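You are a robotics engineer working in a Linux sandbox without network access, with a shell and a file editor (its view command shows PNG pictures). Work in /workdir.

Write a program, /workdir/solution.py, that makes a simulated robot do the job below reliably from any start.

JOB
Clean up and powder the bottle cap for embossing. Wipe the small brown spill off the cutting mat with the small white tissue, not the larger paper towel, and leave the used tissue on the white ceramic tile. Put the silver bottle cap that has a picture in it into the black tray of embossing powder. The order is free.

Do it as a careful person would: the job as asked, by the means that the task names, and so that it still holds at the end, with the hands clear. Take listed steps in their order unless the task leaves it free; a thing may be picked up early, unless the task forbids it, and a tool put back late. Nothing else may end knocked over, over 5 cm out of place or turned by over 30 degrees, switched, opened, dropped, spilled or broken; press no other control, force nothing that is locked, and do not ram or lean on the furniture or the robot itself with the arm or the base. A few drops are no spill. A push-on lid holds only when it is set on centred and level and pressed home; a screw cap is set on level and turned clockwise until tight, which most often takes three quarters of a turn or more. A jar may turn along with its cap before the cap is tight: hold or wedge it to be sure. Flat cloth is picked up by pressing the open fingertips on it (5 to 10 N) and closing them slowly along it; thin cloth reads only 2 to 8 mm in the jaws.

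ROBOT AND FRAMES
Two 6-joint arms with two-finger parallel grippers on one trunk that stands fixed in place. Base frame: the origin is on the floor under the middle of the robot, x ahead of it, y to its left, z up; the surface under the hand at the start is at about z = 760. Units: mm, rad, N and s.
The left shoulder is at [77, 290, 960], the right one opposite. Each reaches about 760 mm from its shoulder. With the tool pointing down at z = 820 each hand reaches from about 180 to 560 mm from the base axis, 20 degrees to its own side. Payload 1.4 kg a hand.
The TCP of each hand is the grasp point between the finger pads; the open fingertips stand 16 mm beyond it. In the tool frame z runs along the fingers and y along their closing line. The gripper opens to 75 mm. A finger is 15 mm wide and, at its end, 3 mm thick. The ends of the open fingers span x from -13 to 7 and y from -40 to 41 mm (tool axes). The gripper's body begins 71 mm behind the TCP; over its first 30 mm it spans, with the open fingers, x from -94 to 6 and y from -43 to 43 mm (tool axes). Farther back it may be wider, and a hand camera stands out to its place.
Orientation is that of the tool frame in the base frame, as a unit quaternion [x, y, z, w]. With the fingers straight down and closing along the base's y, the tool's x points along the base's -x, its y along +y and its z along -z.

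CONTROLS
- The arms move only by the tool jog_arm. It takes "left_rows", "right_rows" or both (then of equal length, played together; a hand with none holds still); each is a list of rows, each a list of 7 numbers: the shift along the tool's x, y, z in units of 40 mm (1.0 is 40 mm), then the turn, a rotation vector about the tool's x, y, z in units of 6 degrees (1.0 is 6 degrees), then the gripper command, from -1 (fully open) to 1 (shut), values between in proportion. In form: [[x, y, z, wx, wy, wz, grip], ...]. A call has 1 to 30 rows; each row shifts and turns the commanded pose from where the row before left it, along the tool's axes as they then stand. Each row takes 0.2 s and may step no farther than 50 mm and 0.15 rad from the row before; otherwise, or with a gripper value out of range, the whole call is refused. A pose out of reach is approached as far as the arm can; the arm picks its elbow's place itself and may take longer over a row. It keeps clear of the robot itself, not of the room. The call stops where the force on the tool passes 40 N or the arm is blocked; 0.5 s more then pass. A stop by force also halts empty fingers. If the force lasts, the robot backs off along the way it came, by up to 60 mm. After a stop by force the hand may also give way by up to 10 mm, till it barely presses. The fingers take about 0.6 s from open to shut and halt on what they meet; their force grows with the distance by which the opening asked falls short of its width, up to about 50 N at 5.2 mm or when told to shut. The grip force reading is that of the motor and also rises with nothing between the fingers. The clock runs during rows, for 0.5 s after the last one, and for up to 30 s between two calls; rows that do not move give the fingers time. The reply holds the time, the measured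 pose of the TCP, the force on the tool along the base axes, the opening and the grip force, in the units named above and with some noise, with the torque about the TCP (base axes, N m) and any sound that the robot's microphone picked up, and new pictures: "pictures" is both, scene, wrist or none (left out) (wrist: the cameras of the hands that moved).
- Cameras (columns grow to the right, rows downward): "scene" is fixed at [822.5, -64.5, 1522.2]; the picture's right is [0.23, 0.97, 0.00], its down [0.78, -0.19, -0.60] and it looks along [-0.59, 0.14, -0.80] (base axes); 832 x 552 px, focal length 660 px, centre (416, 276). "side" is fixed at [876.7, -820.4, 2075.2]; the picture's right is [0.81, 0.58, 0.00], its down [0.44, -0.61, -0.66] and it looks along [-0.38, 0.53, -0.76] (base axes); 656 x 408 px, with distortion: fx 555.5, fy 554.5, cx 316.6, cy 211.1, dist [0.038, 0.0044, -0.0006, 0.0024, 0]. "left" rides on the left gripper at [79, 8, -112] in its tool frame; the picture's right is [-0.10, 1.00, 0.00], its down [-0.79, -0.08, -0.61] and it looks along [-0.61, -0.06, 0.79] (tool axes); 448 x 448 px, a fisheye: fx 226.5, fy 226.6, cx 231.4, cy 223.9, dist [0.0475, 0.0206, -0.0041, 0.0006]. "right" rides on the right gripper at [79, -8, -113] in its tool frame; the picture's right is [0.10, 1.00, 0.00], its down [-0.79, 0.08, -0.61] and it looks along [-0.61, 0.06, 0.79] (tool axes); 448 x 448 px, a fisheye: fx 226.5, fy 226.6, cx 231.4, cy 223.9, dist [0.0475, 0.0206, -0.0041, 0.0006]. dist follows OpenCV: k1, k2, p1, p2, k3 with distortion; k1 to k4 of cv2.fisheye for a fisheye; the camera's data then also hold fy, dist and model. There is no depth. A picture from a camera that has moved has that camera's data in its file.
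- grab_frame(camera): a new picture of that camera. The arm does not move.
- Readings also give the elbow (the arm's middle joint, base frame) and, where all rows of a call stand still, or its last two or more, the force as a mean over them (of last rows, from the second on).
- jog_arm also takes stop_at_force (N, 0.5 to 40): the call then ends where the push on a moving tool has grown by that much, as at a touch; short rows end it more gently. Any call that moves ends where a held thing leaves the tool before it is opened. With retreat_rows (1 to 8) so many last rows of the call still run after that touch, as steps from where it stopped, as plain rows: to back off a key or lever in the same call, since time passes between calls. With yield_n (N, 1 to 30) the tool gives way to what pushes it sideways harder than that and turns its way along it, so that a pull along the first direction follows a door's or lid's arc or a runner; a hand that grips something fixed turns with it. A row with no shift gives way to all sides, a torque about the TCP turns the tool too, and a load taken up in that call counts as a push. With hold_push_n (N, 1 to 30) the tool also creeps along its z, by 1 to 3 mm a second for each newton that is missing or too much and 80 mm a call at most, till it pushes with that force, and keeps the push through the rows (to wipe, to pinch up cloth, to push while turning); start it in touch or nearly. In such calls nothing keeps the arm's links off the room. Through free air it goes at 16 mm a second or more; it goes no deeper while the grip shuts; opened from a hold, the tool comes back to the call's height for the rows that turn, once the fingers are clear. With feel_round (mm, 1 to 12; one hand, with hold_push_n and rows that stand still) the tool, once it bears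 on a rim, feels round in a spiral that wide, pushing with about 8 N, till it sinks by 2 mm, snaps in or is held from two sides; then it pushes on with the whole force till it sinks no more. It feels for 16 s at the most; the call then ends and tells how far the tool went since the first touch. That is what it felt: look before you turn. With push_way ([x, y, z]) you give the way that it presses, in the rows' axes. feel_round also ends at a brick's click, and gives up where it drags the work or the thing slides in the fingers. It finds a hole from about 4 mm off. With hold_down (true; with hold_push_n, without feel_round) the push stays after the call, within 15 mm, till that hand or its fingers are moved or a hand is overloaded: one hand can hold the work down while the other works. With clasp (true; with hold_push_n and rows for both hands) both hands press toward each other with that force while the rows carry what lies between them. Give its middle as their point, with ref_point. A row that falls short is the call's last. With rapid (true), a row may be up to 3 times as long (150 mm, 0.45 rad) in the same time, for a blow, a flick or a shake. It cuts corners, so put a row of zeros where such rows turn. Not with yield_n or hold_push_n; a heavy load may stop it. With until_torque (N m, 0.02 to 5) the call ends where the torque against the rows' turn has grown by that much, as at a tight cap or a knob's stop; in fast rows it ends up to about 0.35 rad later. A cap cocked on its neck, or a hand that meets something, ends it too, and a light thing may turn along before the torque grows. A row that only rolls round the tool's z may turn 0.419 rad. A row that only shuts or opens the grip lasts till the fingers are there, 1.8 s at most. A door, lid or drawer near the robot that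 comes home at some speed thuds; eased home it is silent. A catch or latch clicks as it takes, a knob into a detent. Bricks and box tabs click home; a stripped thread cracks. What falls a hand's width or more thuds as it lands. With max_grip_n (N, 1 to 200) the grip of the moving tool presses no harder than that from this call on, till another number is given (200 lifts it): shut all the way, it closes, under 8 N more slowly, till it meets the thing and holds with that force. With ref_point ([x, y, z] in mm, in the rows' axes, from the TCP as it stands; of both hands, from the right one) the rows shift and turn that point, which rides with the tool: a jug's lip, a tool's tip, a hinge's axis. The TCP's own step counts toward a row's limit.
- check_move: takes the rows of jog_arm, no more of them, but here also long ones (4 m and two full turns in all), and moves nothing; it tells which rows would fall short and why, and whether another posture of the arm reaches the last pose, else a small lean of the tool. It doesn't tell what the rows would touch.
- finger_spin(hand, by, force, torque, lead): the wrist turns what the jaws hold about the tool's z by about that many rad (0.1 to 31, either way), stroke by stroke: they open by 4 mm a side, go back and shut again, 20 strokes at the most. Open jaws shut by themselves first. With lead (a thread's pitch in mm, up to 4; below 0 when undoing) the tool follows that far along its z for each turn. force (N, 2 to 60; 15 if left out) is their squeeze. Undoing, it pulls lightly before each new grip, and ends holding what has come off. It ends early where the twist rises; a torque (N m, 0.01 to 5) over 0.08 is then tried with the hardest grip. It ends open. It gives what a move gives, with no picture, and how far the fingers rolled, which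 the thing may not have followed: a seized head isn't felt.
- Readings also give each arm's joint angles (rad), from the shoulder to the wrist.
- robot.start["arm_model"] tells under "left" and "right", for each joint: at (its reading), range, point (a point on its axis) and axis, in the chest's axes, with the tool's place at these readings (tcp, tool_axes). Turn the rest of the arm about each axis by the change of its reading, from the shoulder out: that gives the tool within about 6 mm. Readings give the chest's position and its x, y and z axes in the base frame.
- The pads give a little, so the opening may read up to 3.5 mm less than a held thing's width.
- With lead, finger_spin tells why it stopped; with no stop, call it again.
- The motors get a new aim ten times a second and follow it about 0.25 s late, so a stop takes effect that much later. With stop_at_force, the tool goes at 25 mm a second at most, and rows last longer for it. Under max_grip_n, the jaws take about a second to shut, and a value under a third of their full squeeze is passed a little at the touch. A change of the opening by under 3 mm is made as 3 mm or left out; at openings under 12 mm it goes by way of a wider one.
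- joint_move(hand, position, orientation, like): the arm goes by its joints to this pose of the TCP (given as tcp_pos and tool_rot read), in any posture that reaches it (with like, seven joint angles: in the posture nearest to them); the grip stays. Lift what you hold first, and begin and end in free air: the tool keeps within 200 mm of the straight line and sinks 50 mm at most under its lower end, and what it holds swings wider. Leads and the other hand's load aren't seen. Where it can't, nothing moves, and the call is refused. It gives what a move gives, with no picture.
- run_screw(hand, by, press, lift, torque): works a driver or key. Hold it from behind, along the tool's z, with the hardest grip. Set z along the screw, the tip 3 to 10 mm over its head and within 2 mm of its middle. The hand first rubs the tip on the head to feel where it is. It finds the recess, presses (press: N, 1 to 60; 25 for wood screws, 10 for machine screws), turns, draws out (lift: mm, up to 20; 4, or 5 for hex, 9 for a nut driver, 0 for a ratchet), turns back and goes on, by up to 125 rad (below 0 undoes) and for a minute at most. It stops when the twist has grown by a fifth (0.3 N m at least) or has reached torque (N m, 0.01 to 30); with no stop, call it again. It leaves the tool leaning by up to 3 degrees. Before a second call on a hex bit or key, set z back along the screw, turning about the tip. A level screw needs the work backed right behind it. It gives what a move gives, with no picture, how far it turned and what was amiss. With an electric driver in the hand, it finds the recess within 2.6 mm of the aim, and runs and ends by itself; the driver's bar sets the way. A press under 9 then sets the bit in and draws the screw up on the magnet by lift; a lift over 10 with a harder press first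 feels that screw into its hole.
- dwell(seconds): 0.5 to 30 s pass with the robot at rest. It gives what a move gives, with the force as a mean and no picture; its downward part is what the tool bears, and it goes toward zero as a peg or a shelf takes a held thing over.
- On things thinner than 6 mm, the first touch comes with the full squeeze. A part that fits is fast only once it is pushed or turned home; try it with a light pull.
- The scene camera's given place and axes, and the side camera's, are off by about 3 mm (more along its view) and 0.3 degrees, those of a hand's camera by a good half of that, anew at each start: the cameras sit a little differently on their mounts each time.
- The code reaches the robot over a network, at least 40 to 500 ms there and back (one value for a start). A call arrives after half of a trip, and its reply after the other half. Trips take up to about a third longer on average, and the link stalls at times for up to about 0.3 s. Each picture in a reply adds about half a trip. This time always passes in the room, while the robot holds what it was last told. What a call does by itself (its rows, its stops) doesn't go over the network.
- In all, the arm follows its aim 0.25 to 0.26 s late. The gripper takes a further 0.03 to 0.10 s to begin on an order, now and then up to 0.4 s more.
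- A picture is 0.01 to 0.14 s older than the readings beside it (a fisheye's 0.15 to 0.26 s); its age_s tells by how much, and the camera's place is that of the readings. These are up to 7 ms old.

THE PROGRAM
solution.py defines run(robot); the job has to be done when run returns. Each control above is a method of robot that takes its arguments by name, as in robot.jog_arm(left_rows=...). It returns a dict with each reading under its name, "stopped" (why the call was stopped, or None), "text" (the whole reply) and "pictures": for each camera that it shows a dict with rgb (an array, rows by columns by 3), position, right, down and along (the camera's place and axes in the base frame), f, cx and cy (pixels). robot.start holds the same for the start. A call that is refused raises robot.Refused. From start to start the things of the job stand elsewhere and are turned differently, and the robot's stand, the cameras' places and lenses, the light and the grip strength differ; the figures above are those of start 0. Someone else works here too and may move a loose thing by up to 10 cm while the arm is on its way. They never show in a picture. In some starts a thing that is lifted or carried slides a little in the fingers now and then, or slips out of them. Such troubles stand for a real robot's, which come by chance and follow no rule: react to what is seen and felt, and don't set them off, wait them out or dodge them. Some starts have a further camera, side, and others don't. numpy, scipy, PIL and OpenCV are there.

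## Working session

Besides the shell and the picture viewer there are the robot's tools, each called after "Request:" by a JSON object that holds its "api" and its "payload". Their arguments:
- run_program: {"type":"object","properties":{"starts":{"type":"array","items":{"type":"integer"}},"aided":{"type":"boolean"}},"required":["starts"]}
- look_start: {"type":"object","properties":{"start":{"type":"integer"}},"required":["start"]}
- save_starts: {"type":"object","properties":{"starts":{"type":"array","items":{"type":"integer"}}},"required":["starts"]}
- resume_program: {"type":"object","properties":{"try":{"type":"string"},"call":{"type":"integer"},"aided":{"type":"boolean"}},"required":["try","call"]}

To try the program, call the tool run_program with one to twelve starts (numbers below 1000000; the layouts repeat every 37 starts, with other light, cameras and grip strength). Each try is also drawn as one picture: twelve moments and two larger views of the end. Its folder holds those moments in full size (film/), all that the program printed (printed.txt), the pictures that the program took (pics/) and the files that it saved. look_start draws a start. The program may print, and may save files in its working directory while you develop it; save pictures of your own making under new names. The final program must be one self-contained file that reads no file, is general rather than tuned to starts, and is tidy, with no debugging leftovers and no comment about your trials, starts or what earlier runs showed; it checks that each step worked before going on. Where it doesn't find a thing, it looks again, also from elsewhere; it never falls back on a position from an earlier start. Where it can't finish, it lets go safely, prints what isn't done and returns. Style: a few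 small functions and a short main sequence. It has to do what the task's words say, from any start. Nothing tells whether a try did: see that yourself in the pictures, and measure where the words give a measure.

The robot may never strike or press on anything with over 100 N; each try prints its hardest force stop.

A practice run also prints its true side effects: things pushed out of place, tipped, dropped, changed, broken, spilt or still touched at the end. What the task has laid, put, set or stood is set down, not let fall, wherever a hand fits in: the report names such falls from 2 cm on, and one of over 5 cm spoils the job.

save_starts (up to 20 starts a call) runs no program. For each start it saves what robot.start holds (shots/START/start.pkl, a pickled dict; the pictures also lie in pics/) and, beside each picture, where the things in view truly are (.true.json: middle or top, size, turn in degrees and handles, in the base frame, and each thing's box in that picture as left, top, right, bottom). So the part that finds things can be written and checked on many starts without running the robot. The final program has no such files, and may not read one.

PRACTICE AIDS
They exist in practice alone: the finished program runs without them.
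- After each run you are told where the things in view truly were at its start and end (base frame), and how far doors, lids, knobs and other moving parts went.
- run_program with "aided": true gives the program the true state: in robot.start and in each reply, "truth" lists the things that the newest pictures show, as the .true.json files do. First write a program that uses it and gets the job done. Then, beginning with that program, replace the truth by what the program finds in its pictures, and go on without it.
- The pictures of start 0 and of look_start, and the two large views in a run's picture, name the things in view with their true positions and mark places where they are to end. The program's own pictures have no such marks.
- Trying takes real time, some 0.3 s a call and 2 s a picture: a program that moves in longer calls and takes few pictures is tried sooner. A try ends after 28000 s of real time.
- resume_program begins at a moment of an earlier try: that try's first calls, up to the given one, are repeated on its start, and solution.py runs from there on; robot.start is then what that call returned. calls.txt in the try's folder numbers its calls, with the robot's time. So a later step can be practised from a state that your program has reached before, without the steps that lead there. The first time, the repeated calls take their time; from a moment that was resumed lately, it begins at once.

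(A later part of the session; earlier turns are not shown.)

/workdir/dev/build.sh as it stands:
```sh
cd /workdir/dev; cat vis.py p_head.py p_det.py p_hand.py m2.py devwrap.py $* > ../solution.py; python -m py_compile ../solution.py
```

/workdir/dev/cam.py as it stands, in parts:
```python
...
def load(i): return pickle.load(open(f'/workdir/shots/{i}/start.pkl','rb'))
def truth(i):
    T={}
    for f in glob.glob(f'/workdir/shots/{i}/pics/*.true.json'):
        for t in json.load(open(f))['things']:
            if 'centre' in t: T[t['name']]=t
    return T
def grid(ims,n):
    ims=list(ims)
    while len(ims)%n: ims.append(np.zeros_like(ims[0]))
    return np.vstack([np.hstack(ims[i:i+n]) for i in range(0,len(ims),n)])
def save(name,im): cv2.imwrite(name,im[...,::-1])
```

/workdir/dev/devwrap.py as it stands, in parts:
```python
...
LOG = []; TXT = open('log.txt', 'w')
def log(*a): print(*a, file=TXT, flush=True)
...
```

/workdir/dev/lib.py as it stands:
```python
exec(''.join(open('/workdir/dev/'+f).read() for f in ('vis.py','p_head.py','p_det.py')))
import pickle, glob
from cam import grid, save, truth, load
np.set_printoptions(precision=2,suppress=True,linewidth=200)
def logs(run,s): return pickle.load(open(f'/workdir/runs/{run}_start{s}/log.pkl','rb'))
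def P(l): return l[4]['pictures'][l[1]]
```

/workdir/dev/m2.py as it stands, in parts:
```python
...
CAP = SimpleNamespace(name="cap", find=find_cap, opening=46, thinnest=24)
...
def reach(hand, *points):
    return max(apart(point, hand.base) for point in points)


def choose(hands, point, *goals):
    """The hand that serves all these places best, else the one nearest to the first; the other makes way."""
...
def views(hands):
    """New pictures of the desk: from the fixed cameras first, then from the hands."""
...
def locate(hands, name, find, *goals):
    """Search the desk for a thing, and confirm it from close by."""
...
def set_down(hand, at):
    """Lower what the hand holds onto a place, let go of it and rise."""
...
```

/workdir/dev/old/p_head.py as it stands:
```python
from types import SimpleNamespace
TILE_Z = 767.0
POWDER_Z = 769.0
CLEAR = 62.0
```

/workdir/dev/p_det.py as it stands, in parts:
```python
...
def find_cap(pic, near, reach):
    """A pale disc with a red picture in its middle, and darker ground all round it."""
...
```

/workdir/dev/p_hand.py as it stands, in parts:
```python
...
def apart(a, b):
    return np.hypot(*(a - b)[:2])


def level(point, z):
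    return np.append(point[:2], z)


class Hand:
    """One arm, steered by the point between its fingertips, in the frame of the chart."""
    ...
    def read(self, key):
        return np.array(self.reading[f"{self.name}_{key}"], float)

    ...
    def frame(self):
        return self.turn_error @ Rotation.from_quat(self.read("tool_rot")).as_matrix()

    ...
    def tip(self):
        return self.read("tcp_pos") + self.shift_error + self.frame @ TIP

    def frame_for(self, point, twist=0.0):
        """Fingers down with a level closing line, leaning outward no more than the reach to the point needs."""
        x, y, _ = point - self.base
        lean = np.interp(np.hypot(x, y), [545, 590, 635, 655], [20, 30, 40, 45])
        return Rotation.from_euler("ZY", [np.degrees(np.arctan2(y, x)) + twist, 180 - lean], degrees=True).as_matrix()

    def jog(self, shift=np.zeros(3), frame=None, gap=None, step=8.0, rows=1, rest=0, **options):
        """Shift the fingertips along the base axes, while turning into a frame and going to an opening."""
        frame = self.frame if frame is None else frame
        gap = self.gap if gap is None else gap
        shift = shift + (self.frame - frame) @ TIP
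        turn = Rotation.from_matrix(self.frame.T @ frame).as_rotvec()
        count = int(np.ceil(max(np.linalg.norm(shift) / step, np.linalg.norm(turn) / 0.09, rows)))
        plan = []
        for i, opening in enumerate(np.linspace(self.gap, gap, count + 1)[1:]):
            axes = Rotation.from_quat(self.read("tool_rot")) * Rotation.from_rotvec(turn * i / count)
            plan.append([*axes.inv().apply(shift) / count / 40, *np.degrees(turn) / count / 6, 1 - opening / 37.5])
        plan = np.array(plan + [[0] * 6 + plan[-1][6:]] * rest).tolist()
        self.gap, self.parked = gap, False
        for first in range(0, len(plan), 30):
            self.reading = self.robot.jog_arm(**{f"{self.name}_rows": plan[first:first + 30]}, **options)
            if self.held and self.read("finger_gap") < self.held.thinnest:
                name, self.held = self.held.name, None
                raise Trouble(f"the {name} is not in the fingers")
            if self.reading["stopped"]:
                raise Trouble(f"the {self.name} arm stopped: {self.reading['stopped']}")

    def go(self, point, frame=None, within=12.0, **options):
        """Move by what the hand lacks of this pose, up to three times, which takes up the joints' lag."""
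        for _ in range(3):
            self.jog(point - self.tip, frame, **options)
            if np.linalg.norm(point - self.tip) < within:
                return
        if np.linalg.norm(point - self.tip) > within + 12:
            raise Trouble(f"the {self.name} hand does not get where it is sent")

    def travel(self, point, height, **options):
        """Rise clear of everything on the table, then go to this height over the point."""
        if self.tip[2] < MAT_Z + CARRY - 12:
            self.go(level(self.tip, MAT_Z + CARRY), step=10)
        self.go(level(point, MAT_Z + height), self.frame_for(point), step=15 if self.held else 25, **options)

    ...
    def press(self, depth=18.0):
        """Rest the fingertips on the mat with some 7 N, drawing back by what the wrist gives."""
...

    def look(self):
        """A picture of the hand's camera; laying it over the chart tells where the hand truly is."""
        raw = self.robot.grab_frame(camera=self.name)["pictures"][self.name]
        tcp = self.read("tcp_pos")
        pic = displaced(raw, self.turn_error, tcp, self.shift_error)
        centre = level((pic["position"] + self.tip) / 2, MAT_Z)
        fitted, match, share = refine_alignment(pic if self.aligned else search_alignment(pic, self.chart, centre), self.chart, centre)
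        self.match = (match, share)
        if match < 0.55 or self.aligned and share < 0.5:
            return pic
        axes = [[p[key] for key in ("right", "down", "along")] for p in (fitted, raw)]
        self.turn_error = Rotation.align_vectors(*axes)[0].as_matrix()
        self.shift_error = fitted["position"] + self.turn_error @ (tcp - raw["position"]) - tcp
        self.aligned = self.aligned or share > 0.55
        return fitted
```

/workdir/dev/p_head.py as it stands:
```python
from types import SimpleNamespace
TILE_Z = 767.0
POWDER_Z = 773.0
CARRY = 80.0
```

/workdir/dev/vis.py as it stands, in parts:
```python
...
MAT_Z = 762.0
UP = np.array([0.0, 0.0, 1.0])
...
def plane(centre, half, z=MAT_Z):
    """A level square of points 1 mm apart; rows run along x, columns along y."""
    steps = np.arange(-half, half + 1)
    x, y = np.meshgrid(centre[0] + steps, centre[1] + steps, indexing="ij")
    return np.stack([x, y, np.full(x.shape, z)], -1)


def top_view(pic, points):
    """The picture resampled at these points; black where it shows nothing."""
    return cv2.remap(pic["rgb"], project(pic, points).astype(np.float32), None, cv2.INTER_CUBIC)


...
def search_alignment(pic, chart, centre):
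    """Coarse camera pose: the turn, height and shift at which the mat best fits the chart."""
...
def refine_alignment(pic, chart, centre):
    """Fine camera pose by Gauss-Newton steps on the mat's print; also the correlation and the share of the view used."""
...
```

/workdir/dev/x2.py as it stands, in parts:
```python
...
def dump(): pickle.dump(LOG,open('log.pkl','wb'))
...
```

View /workdir/dev/h.png

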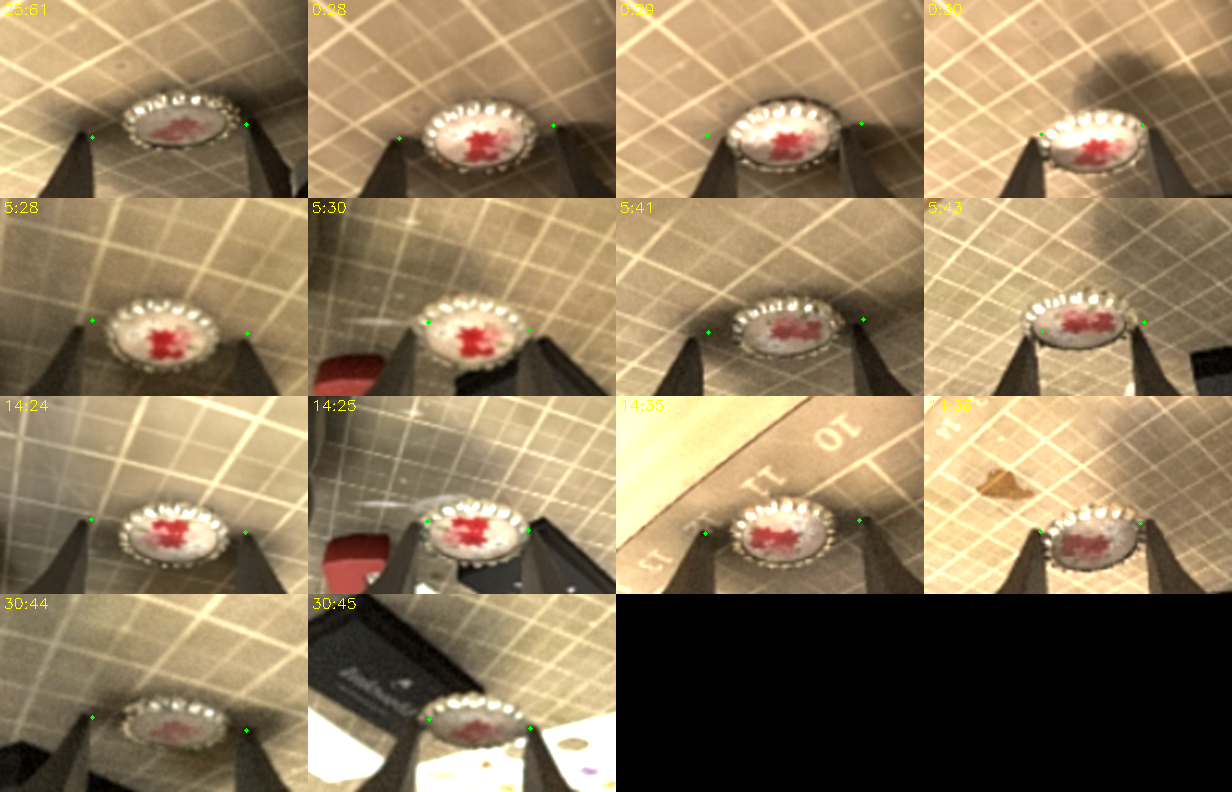

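```bash
cd /workdir/dev && python - <<'E'
from lib import *
for run,s,k in (('017',25,61),('016',0,28),('016',5,28),('016',5,41),('017',14,24),('017',14,35),('017',30,44)):
    l=logs(run,s)[k-1]; f=find_cap(P(l),l[2],25); side=l[3][:,1]; out=np.cross(side,UP)
    print(s,k,l[2][2].round(1),f and ((f.at-l[2])@out).round(1), f and ((f.at-l[2])@side).round(1))
E
python - <<'E'
s=open('p_hand.py').read()
a=s.index("        fitted, match, share = refine"); b=s.index("        axes = [[p[key]")
s=s[:a]+'''        fitted, match, share = refine_alignment(pic, self.chart, centre)
        if match < 0.65 or not self.aligned:
            fresh = refine_alignment(search_alignment(pic, self.chart, centre), self.chart, centre)
            fitted, match, share = max((fitted, match, share), fresh, key=lambda fit: fit[1] + 0.2 * (fit is fresh and not self.aligned))
        self.match = (match, share)
        if match < 0.55:
            return pic
'''+s[b:]
s=s.replace("self.aligned = self.aligned or share > 0.55","self.aligned = True")
s=s.replace("def look(self):","def look(self, align=True):").replace("        centre = level((pic[","        if not align:\n            return pic\n        centre = level((pic[")
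s=s.replace('''        for _ in range(3):
            self.jog(point - self.tip, frame, **options)
''','''        for gain in (1, 0.7, 0.7, 0.7):
            self.jog(gain * (point - self.tip), frame, **options)
''').replace("up to three times","up to four times")
open('p_hand.py','w').write(s)
E
cat > x4.py <<'E'

_run0 = run
def run(robot):
    hands = [Hand(robot, name) for name in ("left", "right")]
    chart = next(views(hands))
    for hand in hands: hand.chart = chart
    LOG.append(('chart', 'scene', None, None, {'pictures': {'scene': chart}}))
    home = at = locate(hands, 'cap', find_cap).at
    hand = choose(hands, at); home = level(home, MAT_Z)
    for force, lead in ((4, 4), (2, 4), (4, 7), (4, 10), (4, 1), (4, 13), (4, -2), (4, -5)):
        try:
            hand.travel(at, CARRY, gap=46)
            f = find_cap(hand.look(), at, 150)
            if not f: log('RES gone'); return
            at = f.at; frame = hand.frame_for(at); out = np.cross(frame[:, 1], UP)
            hand.travel(at, CARRY)
            hand.go(level(at, MAT_Z + 34), frame)
            at = level(find_cap(hand.look(), at, 40).at, MAT_Z); aim = at - lead * out
            hand.go(aim + 18 * UP, frame, 8); hand.go(aim + 8 * UP, frame, 3); hand.go(aim + 4 * UP, within=8)
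            hand.press(14)
            f = find_cap(hand.look(), at, 25); o = f and round((f.at - hand.tip) @ out, 1); z = hand.tip[2]; k = len(LOG)
            hand.jog(gap=0, rows=12, rest=2, max_grip_n=force); t = hand.tip
            g0 = hand.read('finger_gap'), hand.read('gripper_force')
            log('RES', k, 'force', force, 'lead', lead, 'reach', round(reach(hand, at)), 'seen', o, 'z', round(z, 1), 'slide', round((t - aim) @ out, 1), 'gap', *g0)
            hand.held = CAP
            hand.jog(14 * UP); hand.travel(at, CARRY); hand.look(False)
            for d in (-70, 70, -70, 70): hand.jog(d * out, step=15)
            log('RES   carried', hand.read('finger_gap'), hand.read('gripper_force'))
            set_down(hand, home); at = home
        except Trouble as e: log('RES   TROUBLE', e, hand.tip); hand.held = None
_run = run
def run(robot):
    try: _run(robot)
    except Exception: log(traceback.format_exc()); raise
    finally: pickle.dump(LOG, open('log.pkl', 'wb'))
E
sh build.sh x4.py
```

```text
25 61 767.1 1.3 1.9
0 28 761.4 0.9 0.5
5 28 761.1 2.7 -1.7
5 41 762.6 0.7 0.7
14 24 761.2 1.4 1.7
14 35 763.5 4.8 3.6
30 44 763.9 None None
```

Request:
{"api": "run_program", "payload": {"starts": [25,2]}}

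```text
start 25: the program ran to its end; ended at 291 s after 231 calls; force stops 0; side effects: none; picture: runs/019_start25/film.png
truly, at the start (base frame, mm): small tissue middle [615.0, -39.0, 763.0], its own corners [[579.0, -29.0, 762.0], [596.0, -71.0, 762.0], [651.0, -49.0, 762.0], [635.0, -7.0, 762.0]], 100% lying open; ceramic tile top [350.0, -100.0, 767.0], turned -93.0 degrees; picture bottle cap middle [583.0, 15.0, 764.0], turned -45.0 degrees; powder tray middle [542.0, 156.0, 783.0], turned 137.0 degrees; ceramic tile middle [350.0, -100.0, 763.0], turned -90.0 degrees; punch lever middle [638.0, -222.0, 797.0], turned to -0.0 degrees (shut 0.0, open 14.0); circle punch middle [633.0, -193.0, 787.0], turned 78.0 degrees; tweezers middle [528.0, -408.0, 764.0], turned 0.0 degrees; tweezers leaf middle [530.0, -414.0, 764.0], turned to -0.0 degrees (shut 0.0, open 5.0)
truly, at the end (base frame, mm): small tissue middle [615.0, -39.0, 763.0], its own corners [[580.0, -29.0, 762.0], [596.0, -71.0, 762.0], [651.0, -49.0, 762.0], [635.0, -7.0, 762.0]], 100% lying open; ceramic tile top [350.0, -100.0, 767.0], turned -93.0 degrees; picture bottle cap middle [576.0, 13.0, 764.0], turned -14.0 degrees; powder tray middle [537.0, 160.0, 783.0], turned 135.0 degrees; ink pad lid middle [712.0, 2.0, 775.0], turned 59.0 degrees; embossing ink pad middle [712.0, 2.0, 768.0], turned 59.0 degrees; cutting mat middle [751.0, 0.0, 761.0], turned -90.0 degrees; circle punch middle [633.0, -193.0, 787.0], turned 78.0 degrees; lighter safety switch middle [778.0, -73.0, 772.0], slid to 0.0 (shut 0.0, open 5.0); punch lever middle [638.0, -222.0, 797.0], turned to -0.0 degrees (shut 0.0, open 14.0); ceramic tile middle [350.0, -100.0, 763.0], turned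 -90.0 degrees; utility lighter middle [852.0, -78.0, 772.0], turned -90.0 degrees; blank bottle cap middle [687.0, -222.0, 776.0], turned -90.0 degrees; paper towel middle [829.0, -30.0, 762.0], its own corners [[846.0, 50.0, 762.0], [754.0, -64.0, 762.0], [812.0, -110.0, 762.0], [903.0, 4.0, 762.0]], 100% lying open; lighter trigger middle [823.0, -84.0, 773.0], slid to -0.0 (shut 0.0, open 8.0); picture sheet middle [805.0, 162.0, 762.0], its own corners [[728.0, 293.0, 762.0], [654.0, 157.0, 762.0], [881.0, 32.0, 762.0], [956.0, 168.0, 762.0]], 100% lying open
truly, parts that move: punch lever turns from 0 (shut) to 14 (open) degrees: -0 at the start, -0 to -0 on the way, -0 at the end; tweezers leaf turns from 0 (shut) to 5 (open) degrees: -0 at the start, -0 to -0 on the way, -0 at the end; lighter safety switch slides from 0 (shut) to 5 (open) mm: 0 at the start, 0 to 0 on the way, 0 at the end; lighter trigger slides from 0 (shut) to 8 (open) mm: -0 at the start, -0 to -0 on the way, -0 at the end

start 2: the program crashed; ended at 26 s after 11 calls; force stops 0; side effects: none; picture: runs/019_start2/film.png
truly, at the start (base frame, mm): small tissue middle [565.0, -39.0, 763.0], its own corners [[529.0, -29.0, 762.0], [546.0, -71.0, 762.0], [601.0, -49.0, 762.0], [585.0, -7.0, 762.0]], 100% lying open; ceramic tile top [300.0, -100.0, 767.0], turned -93.0 degrees; picture bottle cap middle [526.0, 105.0, 764.0], turned -98.0 degrees; powder tray middle [482.0, 269.0, 783.0], turned -158.0 degrees; ceramic tile middle [300.0, -100.0, 763.0], turned -90.0 degrees; circle punch middle [583.0, -193.0, 787.0], turned 78.0 degrees; punch lever middle [588.0, -222.0, 797.0], turned to -0.0 degrees (shut 0.0, open 14.0); teaspoon middle [502.0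, 470.0, 768.0], turned 0.0 degrees
truly, at the end (base frame, mm): small tissue middle [565.0, -39.0, 763.0], its own corners [[529.0, -29.0, 762.0], [546.0, -71.0, 762.0], [601.0, -49.0, 762.0], [585.0, -7.0, 762.0]], 100% lying open; ceramic tile top [300.0, -100.0, 767.0], turned -93.0 degrees; picture bottle cap middle [515.0, 178.0, 764.0], turned -106.0 degrees; powder tray middle [482.0, 269.0, 783.0], turned -158.0 degrees; ink pad lid middle [662.0, 2.0, 775.0], turned 59.0 degrees; embossing ink pad middle [662.0, 2.0, 768.0], turned 59.0 degrees; cutting mat middle [701.0, 0.0, 761.0], turned -90.0 degrees; picture sheet middle [755.0, 163.0, 762.0], its own corners [[678.0, 293.0, 762.0], [603.0, 157.0, 762.0], [831.0, 32.0, 762.0], [906.0, 168.0, 762.0]], 100% lying open; lighter safety switch middle [728.0, -73.0, 772.0], slid to 0.0 (shut 0.0, open 5.0); paper towel middle [779.0, -30.0, 762.0], its own corners [[796.0, 50.0, 762.0], [704.0, -64.0, 762.0], [762.0, -110.0, 762.0], [853.0, 4.0, 762.0]], 100% lying open; circle punch middle [583.0, -193.0, 787.0], turned 78.0 degrees; tweezers middle [478.0, -408.0, 764.0], turned 0.0 degrees; tweezers leaf middle [480.0, -414.0, 764.0], turned to -0.0 degrees (shut 0.0, open 5.0); utility lighter middle [802.0, -78.0, 772.0], turned -90.0 degrees; lighter trigger middle [773.0, -84.0, 773.0], slid to -0.0 (shut 0.0, open 8.0); ceramic tile middle [300.0, -100.0, 763.0], turned -90.0 degrees
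truly, parts that move: punch lever turns from 0 (shut) to 14 (open) degrees: -0 at the start, -0 to -0 on the way, -0 at the end; tweezers leaf turns from 0 (shut) to 5 (open) degrees: -0 at the start, -0 to -0 on the way, -0 at the end; heat tool switch slides from 0 (shut) to 12 (open) mm: 0 at the start, 0 to 0 on the way, 0 at the end; lighter safety switch slides from 0 (shut) to 5 (open) mm: 0 at the start, 0 to 0 on the way, 0 at the end; lighter trigger slides from 0 (shut) to 8 (open) mm: -0 at the start, -0 to -0 on the way, -0 at the end
Traceback (most recent call last):
  File "solution.py", line 600, in run
    try: _run(robot)
         ~~~~^^^^^^^
  File "solution.py", line 585, in run
    at = level(find_cap(hand.look(), at, 40).at, MAT_Z); aim = at - lead * out
               ^^^^^^^^^^^^^^^^^^^^^^^^^^^^^^^^
AttributeError: 'NoneType' object has no attribute 'at'
```

```bash
cd /workdir/runs && grep -h "RES\|Error" 019_start25/log.txt 019_start2/log.txt
```

```text
RES 5 force 4 lead 4 reach 595 seen 4.9 z 762.8 slide 3.1 gap 31.5 6.6
RES   carried 31.5 6.9
RES 11 force 2 lead 4 reach 595 seen None z 762.7 slide 1.3 gap 31.5 6.3
RES   carried 31.5 6.2
RES 17 force 4 lead 7 reach 594 seen 12.6 z 762.7 slide 1.3 gap 30.2 5.2
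RES   TROUBLE the cap is not in the fingers [564.   22.4 767.8]
RES 20 force 4 lead 10 reach 596 seen 12.2 z 762.6 slide -0.3 gap 0.0 21.1
RES   TROUBLE the cap is not in the fingers [571.7  17.4 763.7]
RES 23 force 4 lead 1 reach 605 seen 5.9 z 762.2 slide -1.2 gap 32.2 5.1
RES   carried 31.5 4.6
RES 29 force 4 lead 13 reach 598 seen 14.6 z 763.1 slide 0.4 gap 0.0 19.3
RES   TROUBLE the cap is not in the fingers [572.7  18.5 764. ]
RES 32 force 4 lead -2 reach 604 seen 3.0 z 763.4 slide -2.0 gap 31.5 6.6
RES   carried 31.8 4.5
RES 38 force 4 lead -5 reach 596 seen -2.0 z 762.7 slide -2.8 gap 31.5 7.0
RES   carried 31.5 7.3
AttributeError: 'NoneType' object has no attribute 'at'
```

```bash
cd /workdir/dev && cut -c1-130 ../runs/019_start2/log.txt | grep -v "^  File\|Trace" | head -14; python - <<'E'
from lib import *
ims=[]
L=logs('019',2)
for k in (2,3,4):
    l=L[k-1]; ims.append(top_view(P(l),plane((500,190),150)))
L=logs('019',25)
ims.append(top_view(P(L[0]),plane((540,80),150,804)))
for k in (5,23): 
    l=L[k-1]; c=P(l)['position']; print(c); cv2.circle(ims[-1],(int(c[1]-80+150),int(c[0]-540+150)),14,(0,255,0),1)
save('h.png',grid(ims,4))
E
```

```text
    l park/travel         t=3 at [277.9 448.8 962.1] [34.3 19.7  0.4] off [-2.  -1.3  0.1] F [2.3 0.2 2. ] gap 75.0 0.1 
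    r park/travel         t=7 at [ 279.  -447.8  960.5] [-34.4  19.6  -0.2] off [-0.9  2.1 -1.5] F [-0.8  2.3  0. ] gap 75.0 0.2 
guess cap [521. 104. 764.]
    l locate/travel       t=13 at [495.5 120.6 888.4] [-22.3  20.8   0.4] off [2.1 4.8 6.4] F [-9.4  4.4 -2.2] gap 75.0 0.1 
#2  l locate              look at [490.6 118.3 895.2] [-21.6  22.3   2.3] match 0.90 0.60 err [-5.6 -2.6  6.8] [ 1.2 -2.   0.7]
found cap [522. 104. 764.]
    l travel              t=21 at [519.7 100.1 843. ] [-23.5  20.1   0.1] off [-2.3 -3.9  1. ] F [-12.2   4.   -1.4] gap 46.0 0.0 
#3  l                     look at [518.7  98.3 842.3] [-23.8  20.2   0.1] match 0.89 0.69 err [-6.7 -4.4  6.1] [ 1.2 -2.1  0.4]
    l travel              t=23 at [523.9 102.8 842.7] [-23.2  20.4   0. ] off [ 1.9 -1.2  0.7] F [-0.1 -1.6  0. ] gap 46.0 0.1 
    l                     t=25 at [523.8 102.9 799.1] [-23.1  20.   -0.2] off [ 1.8 -1.1  3.1] F [-2.   0.4  2.3] gap 46.0 0.1 
#4  l                     look at [523.8 103.2 799. ] [-23.1  20.1  -0.3] match 0.84 0.64 err [-6.6 -4.   6. ] [ 1.1 -2.1  0.3]
    try: _run(robot)
         ~~~~^^^^^^^
    at = level(find_cap(hand.look(), at, 40).at, MAT_Z); aim = at - lead * out
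[468.18  86.05 827.4 ]
[473.99  79.04 824.3 ]
```

View /workdir/dev/h.png

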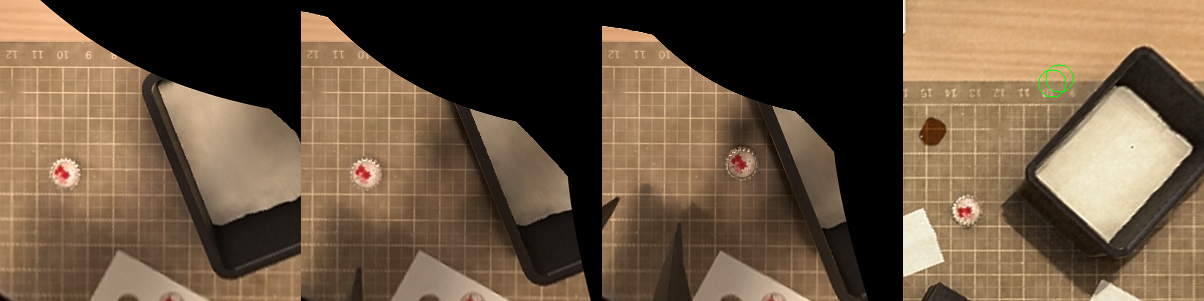

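```bash
cd /workdir/dev && python - <<'E'
from lib import *
l=logs('019',2)[2]; pic=P(l); R=l[3]; tcp=l[2]-R@[6,0,16]
z,y=np.meshgrid(np.arange(30,-110,-.33),np.arange(-75,75,.33),indexing='ij')
pts=tcp+np.stack([np.full(z.shape,7.),y,z],-1)@R.T
a=np.clip(top_view(pic,pts)*1.8,0,255).astype(np.uint8)
for v in range(-60,61,20): cv2.line(a,(int((v+75)/.33),0),(int((v+75)/.33),a.shape[0]),(0,160,0),1)
for v in range(16,-110,-20): cv2.line(a,(0,int((30-v)/.33)),(a.shape[1],int((30-v)/.33)),(0,160,0),1)
ims=[a]
from scipy.spatial.transform import Rotation
best=[]
for s in range(37):
    S=load(s)
    for n in ('left','right'):
        R=Rotation.from_quat(S[n+'_tool_rot']).as_matrix(); t=np.array(S[n+'_tcp_pos'])
        for c in ('scene',):
            p=S['pictures'][c]; d=t-p['position']; d/=np.linalg.norm(d); best.append((abs(d@R[:,1]),s,n,c))
best.sort(reverse=True)
for _,s,n,c in best[:2]:
    S=load(s); R=Rotation.from_quat(S[n+'_tool_rot']).as_matrix(); t=np.array(S[n+'_tcp_pos']); p=S['pictures'][c]
    sg=np.sign((p['position']-t)@R[:,1])
    z,x=np.meshgrid(np.arange(30,-110,-.33),np.arange(-105,45,.33),indexing='ij')
    a=np.clip(top_view(p,t+np.stack([x,np.full(z.shape,40*sg),z],-1)@R.T)*1.5,0,255).astype(np.uint8)
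    for v in range(-93,41,20): cv2.line(a,(int((v+105)/.33),0),(int((v+105)/.33),a.shape[0]),(0,160,0),1)
    for v in range(16,-110,-20): cv2.line(a,(0,int((30-v)/.33)),(a.shape[1],int((30-v)/.33)),(0,160,0),1)
    ims.append(a); print(_,s,n)
save('h.png',np.hstack(ims))
E
```

```text
0.9431915561252764 33 right
0.9271570786687492 32 right
```

View /workdir/dev/h.png

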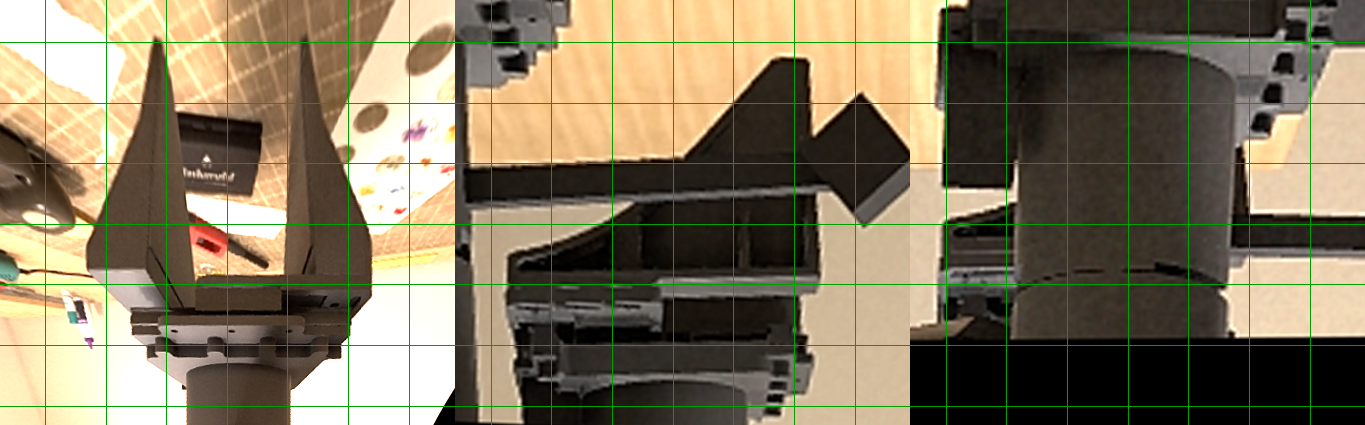

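```bash
cd /workdir/dev && python - <<'E'
s=open('p_hand.py').read()
a=s.index("    def frame_for("); b=s.index("    def jog(")
s=s[:a]+'''    def reach(self, point):
        return apart(point, self.base)

    def lean_for(self, point, twist=0.0):
        """How far the fingers have to lean outward to reach the point, in degrees."""
        return max(0.225 * (self.reach(point) - 455) / np.cos(np.radians(twist)), 20)

    def frame_for(self, point, twist=0.0):
        """Fingers down with a level closing line, heading away from the arm's base but for the twist."""
        x, y, _ = point - self.base
        angles = np.degrees(np.arctan2(y, x)) + twist, 180 - min(self.lean_for(point, twist), 45)
        return Rotation.from_euler("ZY", angles, degrees=True).as_matrix()

'''+s[b:]
s=s.replace("def travel(self, point, height, **options):","def travel(self, point, height, twist=0.0, **options):").replace("self.frame_for(point), step=15","self.frame_for(point, twist), step=15")
s=s.replace("self.go(level(self.tip, MAT_Z + CARRY), step=10)","self.go(level(self.tip, MAT_Z + CARRY), within=20, step=10)")
open('p_hand.py','w').write(s)
s=open('p_det.py').read()
s+='''

def obstruction(pic, at, frame):
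    """The area in which the fingers and the hand's camera would meet the tall black things, coming down at a place."""
    grey = cv2.GaussianBlur(top_view(pic, plane(at, 170, MAT_Z + 42)).mean(-1), (0, 0), 1.5)
    side, slope = frame[:2, 1], -frame[:2, 2] / frame[2, 2]
    out = slope / np.linalg.norm(slope)
    corners = [-42 * slope - 6 * out + 44 * side, -42 * slope - 6 * out - 44 * side, 30 * out - 34 * side, 30 * out + 34 * side]
    footprint = cv2.fillConvexPoly(np.zeros(grey.shape, np.uint8), np.int32(170 + np.fliplr(corners)), 1)
    camera = frame @ [73, 0, -128]
    if camera[2] < 78:
        cv2.circle(footprint, (int(170 + camera[1]), int(170 + camera[0])), 28, 1, -1)
    return np.sum(footprint * (grey < 0.5 * np.median(grey[grey > 1])))
'''
open('p_det.py','w').write(s)
E
cat > t7.py <<'E'
from lib import *
exec(open('p_hand.py').read())
class Rb:
    def __init__(s,st): s.start=st
ims=[]
for s in range(37):
    S=load(s); T=truth(s); hands=[Hand(Rb(S),n) for n in('left','right')]; pic=S['pictures']['scene']
    at=np.array(T['picture bottle cap']['centre'],float); goal=np.array(T['powder tray']['centre'],float)
    if s==2: at=np.array([515,178,764.])
    def cost(o):
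        h,t=o; lean=h.lean_for(at,t)
        return obstruction(pic,at,h.frame_for(at,t))/15+max(lean,min(h.lean_for(goal),40))+0.3*lean+0.05*abs(t)+10*max(lean-45,0)
    opts=list(itertools.product(hands,range(-60,61,15))); h,t=min(opts,key=cost)
    o0=[obstruction(pic,at,x.frame_for(at)) for x in hands]
    print(f"{s}: {h.name[0]} tw{t} lean{h.lean_for(at,t):.0f} goal{h.reach(goal):.0f} ob{obstruction(pic,at,h.frame_for(at,t))} ({o0[0]},{o0[1]})",end=' | ' if s%3<2 else '\n')
    if max(o0)>30 and len(ims)<12:
        v=top_view(pic,plane(at,150,MAT_Z+42)).copy(); F=h.frame_for(at,t); side,slope=F[:2,1],-F[:2,2]/F[2,2]; out=slope/np.linalg.norm(slope)
        c=[-42*slope-6*out+44*side,-42*slope-6*out-44*side,30*out-34*side,30*out+34*side]
        cv2.polylines(v,[np.int32(150+np.fliplr(c))],True,(0,255,0)); cam=F@[73,0,-128]; cv2.circle(v,(int(150+cam[1]),int(150+cam[0])),28,(0,255,0) if cam[2]<78 else (0,0,255),1)
        cv2.putText(v,str(s),(3,16),0,0.6,(255,255,0),1); ims.append(v)
save('h.png',grid(ims,4))
E
python t7.py
```

```text
0: l tw0 lean20 goal428 ob0 (0,0) | 1: l tw0 lean20 goal413 ob0 (0,0) | 2: l tw-45 lean20 goal423 ob99 (521,799)
3: l tw0 lean25 goal434 ob0 (0,213) | 4: r tw-15 lean39 goal634 ob0 (752,152) | 5: r tw0 lean20 goal649 ob0 (0,0)
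6: r tw0 lean24 goal673 ob0 (60,0) | 7: l tw0 lean28 goal410 ob0 (0,0) | 8: l tw0 lean20 goal414 ob0 (0,0)
9: r tw0 lean20 goal590 ob0 (0,0) | 10: r tw0 lean20 goal624 ob0 (0,0) | 11: l tw0 lean20 goal477 ob0 (0,0)
12: l tw0 lean20 goal403 ob0 (0,0) | 13: l tw0 lean25 goal443 ob0 (0,0) | 14: r tw-45 lean30 goal691 ob50 (100,286)
15: l tw0 lean20 goal436 ob0 (0,0) | 16: r tw-15 lean41 goal698 ob0 (0,276) | 17: l tw0 lean29 goal439 ob5 (5,0)
18: l tw-15 lean22 goal459 ob354 (523,1220) | 19: r tw0 lean20 goal551 ob0 (1096,0) | 20: l tw0 lean30 goal472 ob0 (0,0)
21: l tw0 lean27 goal448 ob0 (0,0) | 22: r tw0 lean20 goal590 ob0 (1057,0) | 23: l tw0 lean36 goal442 ob0 (0,0)
24: l tw0 lean20 goal427 ob0 (0,0) | 25: r tw30 lean40 goal664 ob333 (804,520) | 26: r tw-15 lean32 goal699 ob0 (0,178)
27: r tw0 lean37 goal682 ob0 (0,0) | 28: l tw0 lean20 goal426 ob0 (0,0) | 29: r tw0 lean26 goal594 ob0 (239,0)
30: r tw0 lean33 goal602 ob177 (1674,177) | 31: l tw0 lean28 goal482 ob0 (0,0) | 32: l tw60 lean20 goal432 ob93 (323,3)
33: l tw0 lean20 goal439 ob0 (0,0) | 34: l tw0 lean26 goal477 ob0 (0,0) | 35: l tw0 lean24 goal442 ob0 (0,0)
36: l tw0 lean34 goal432 ob0 (0,0) | 
```

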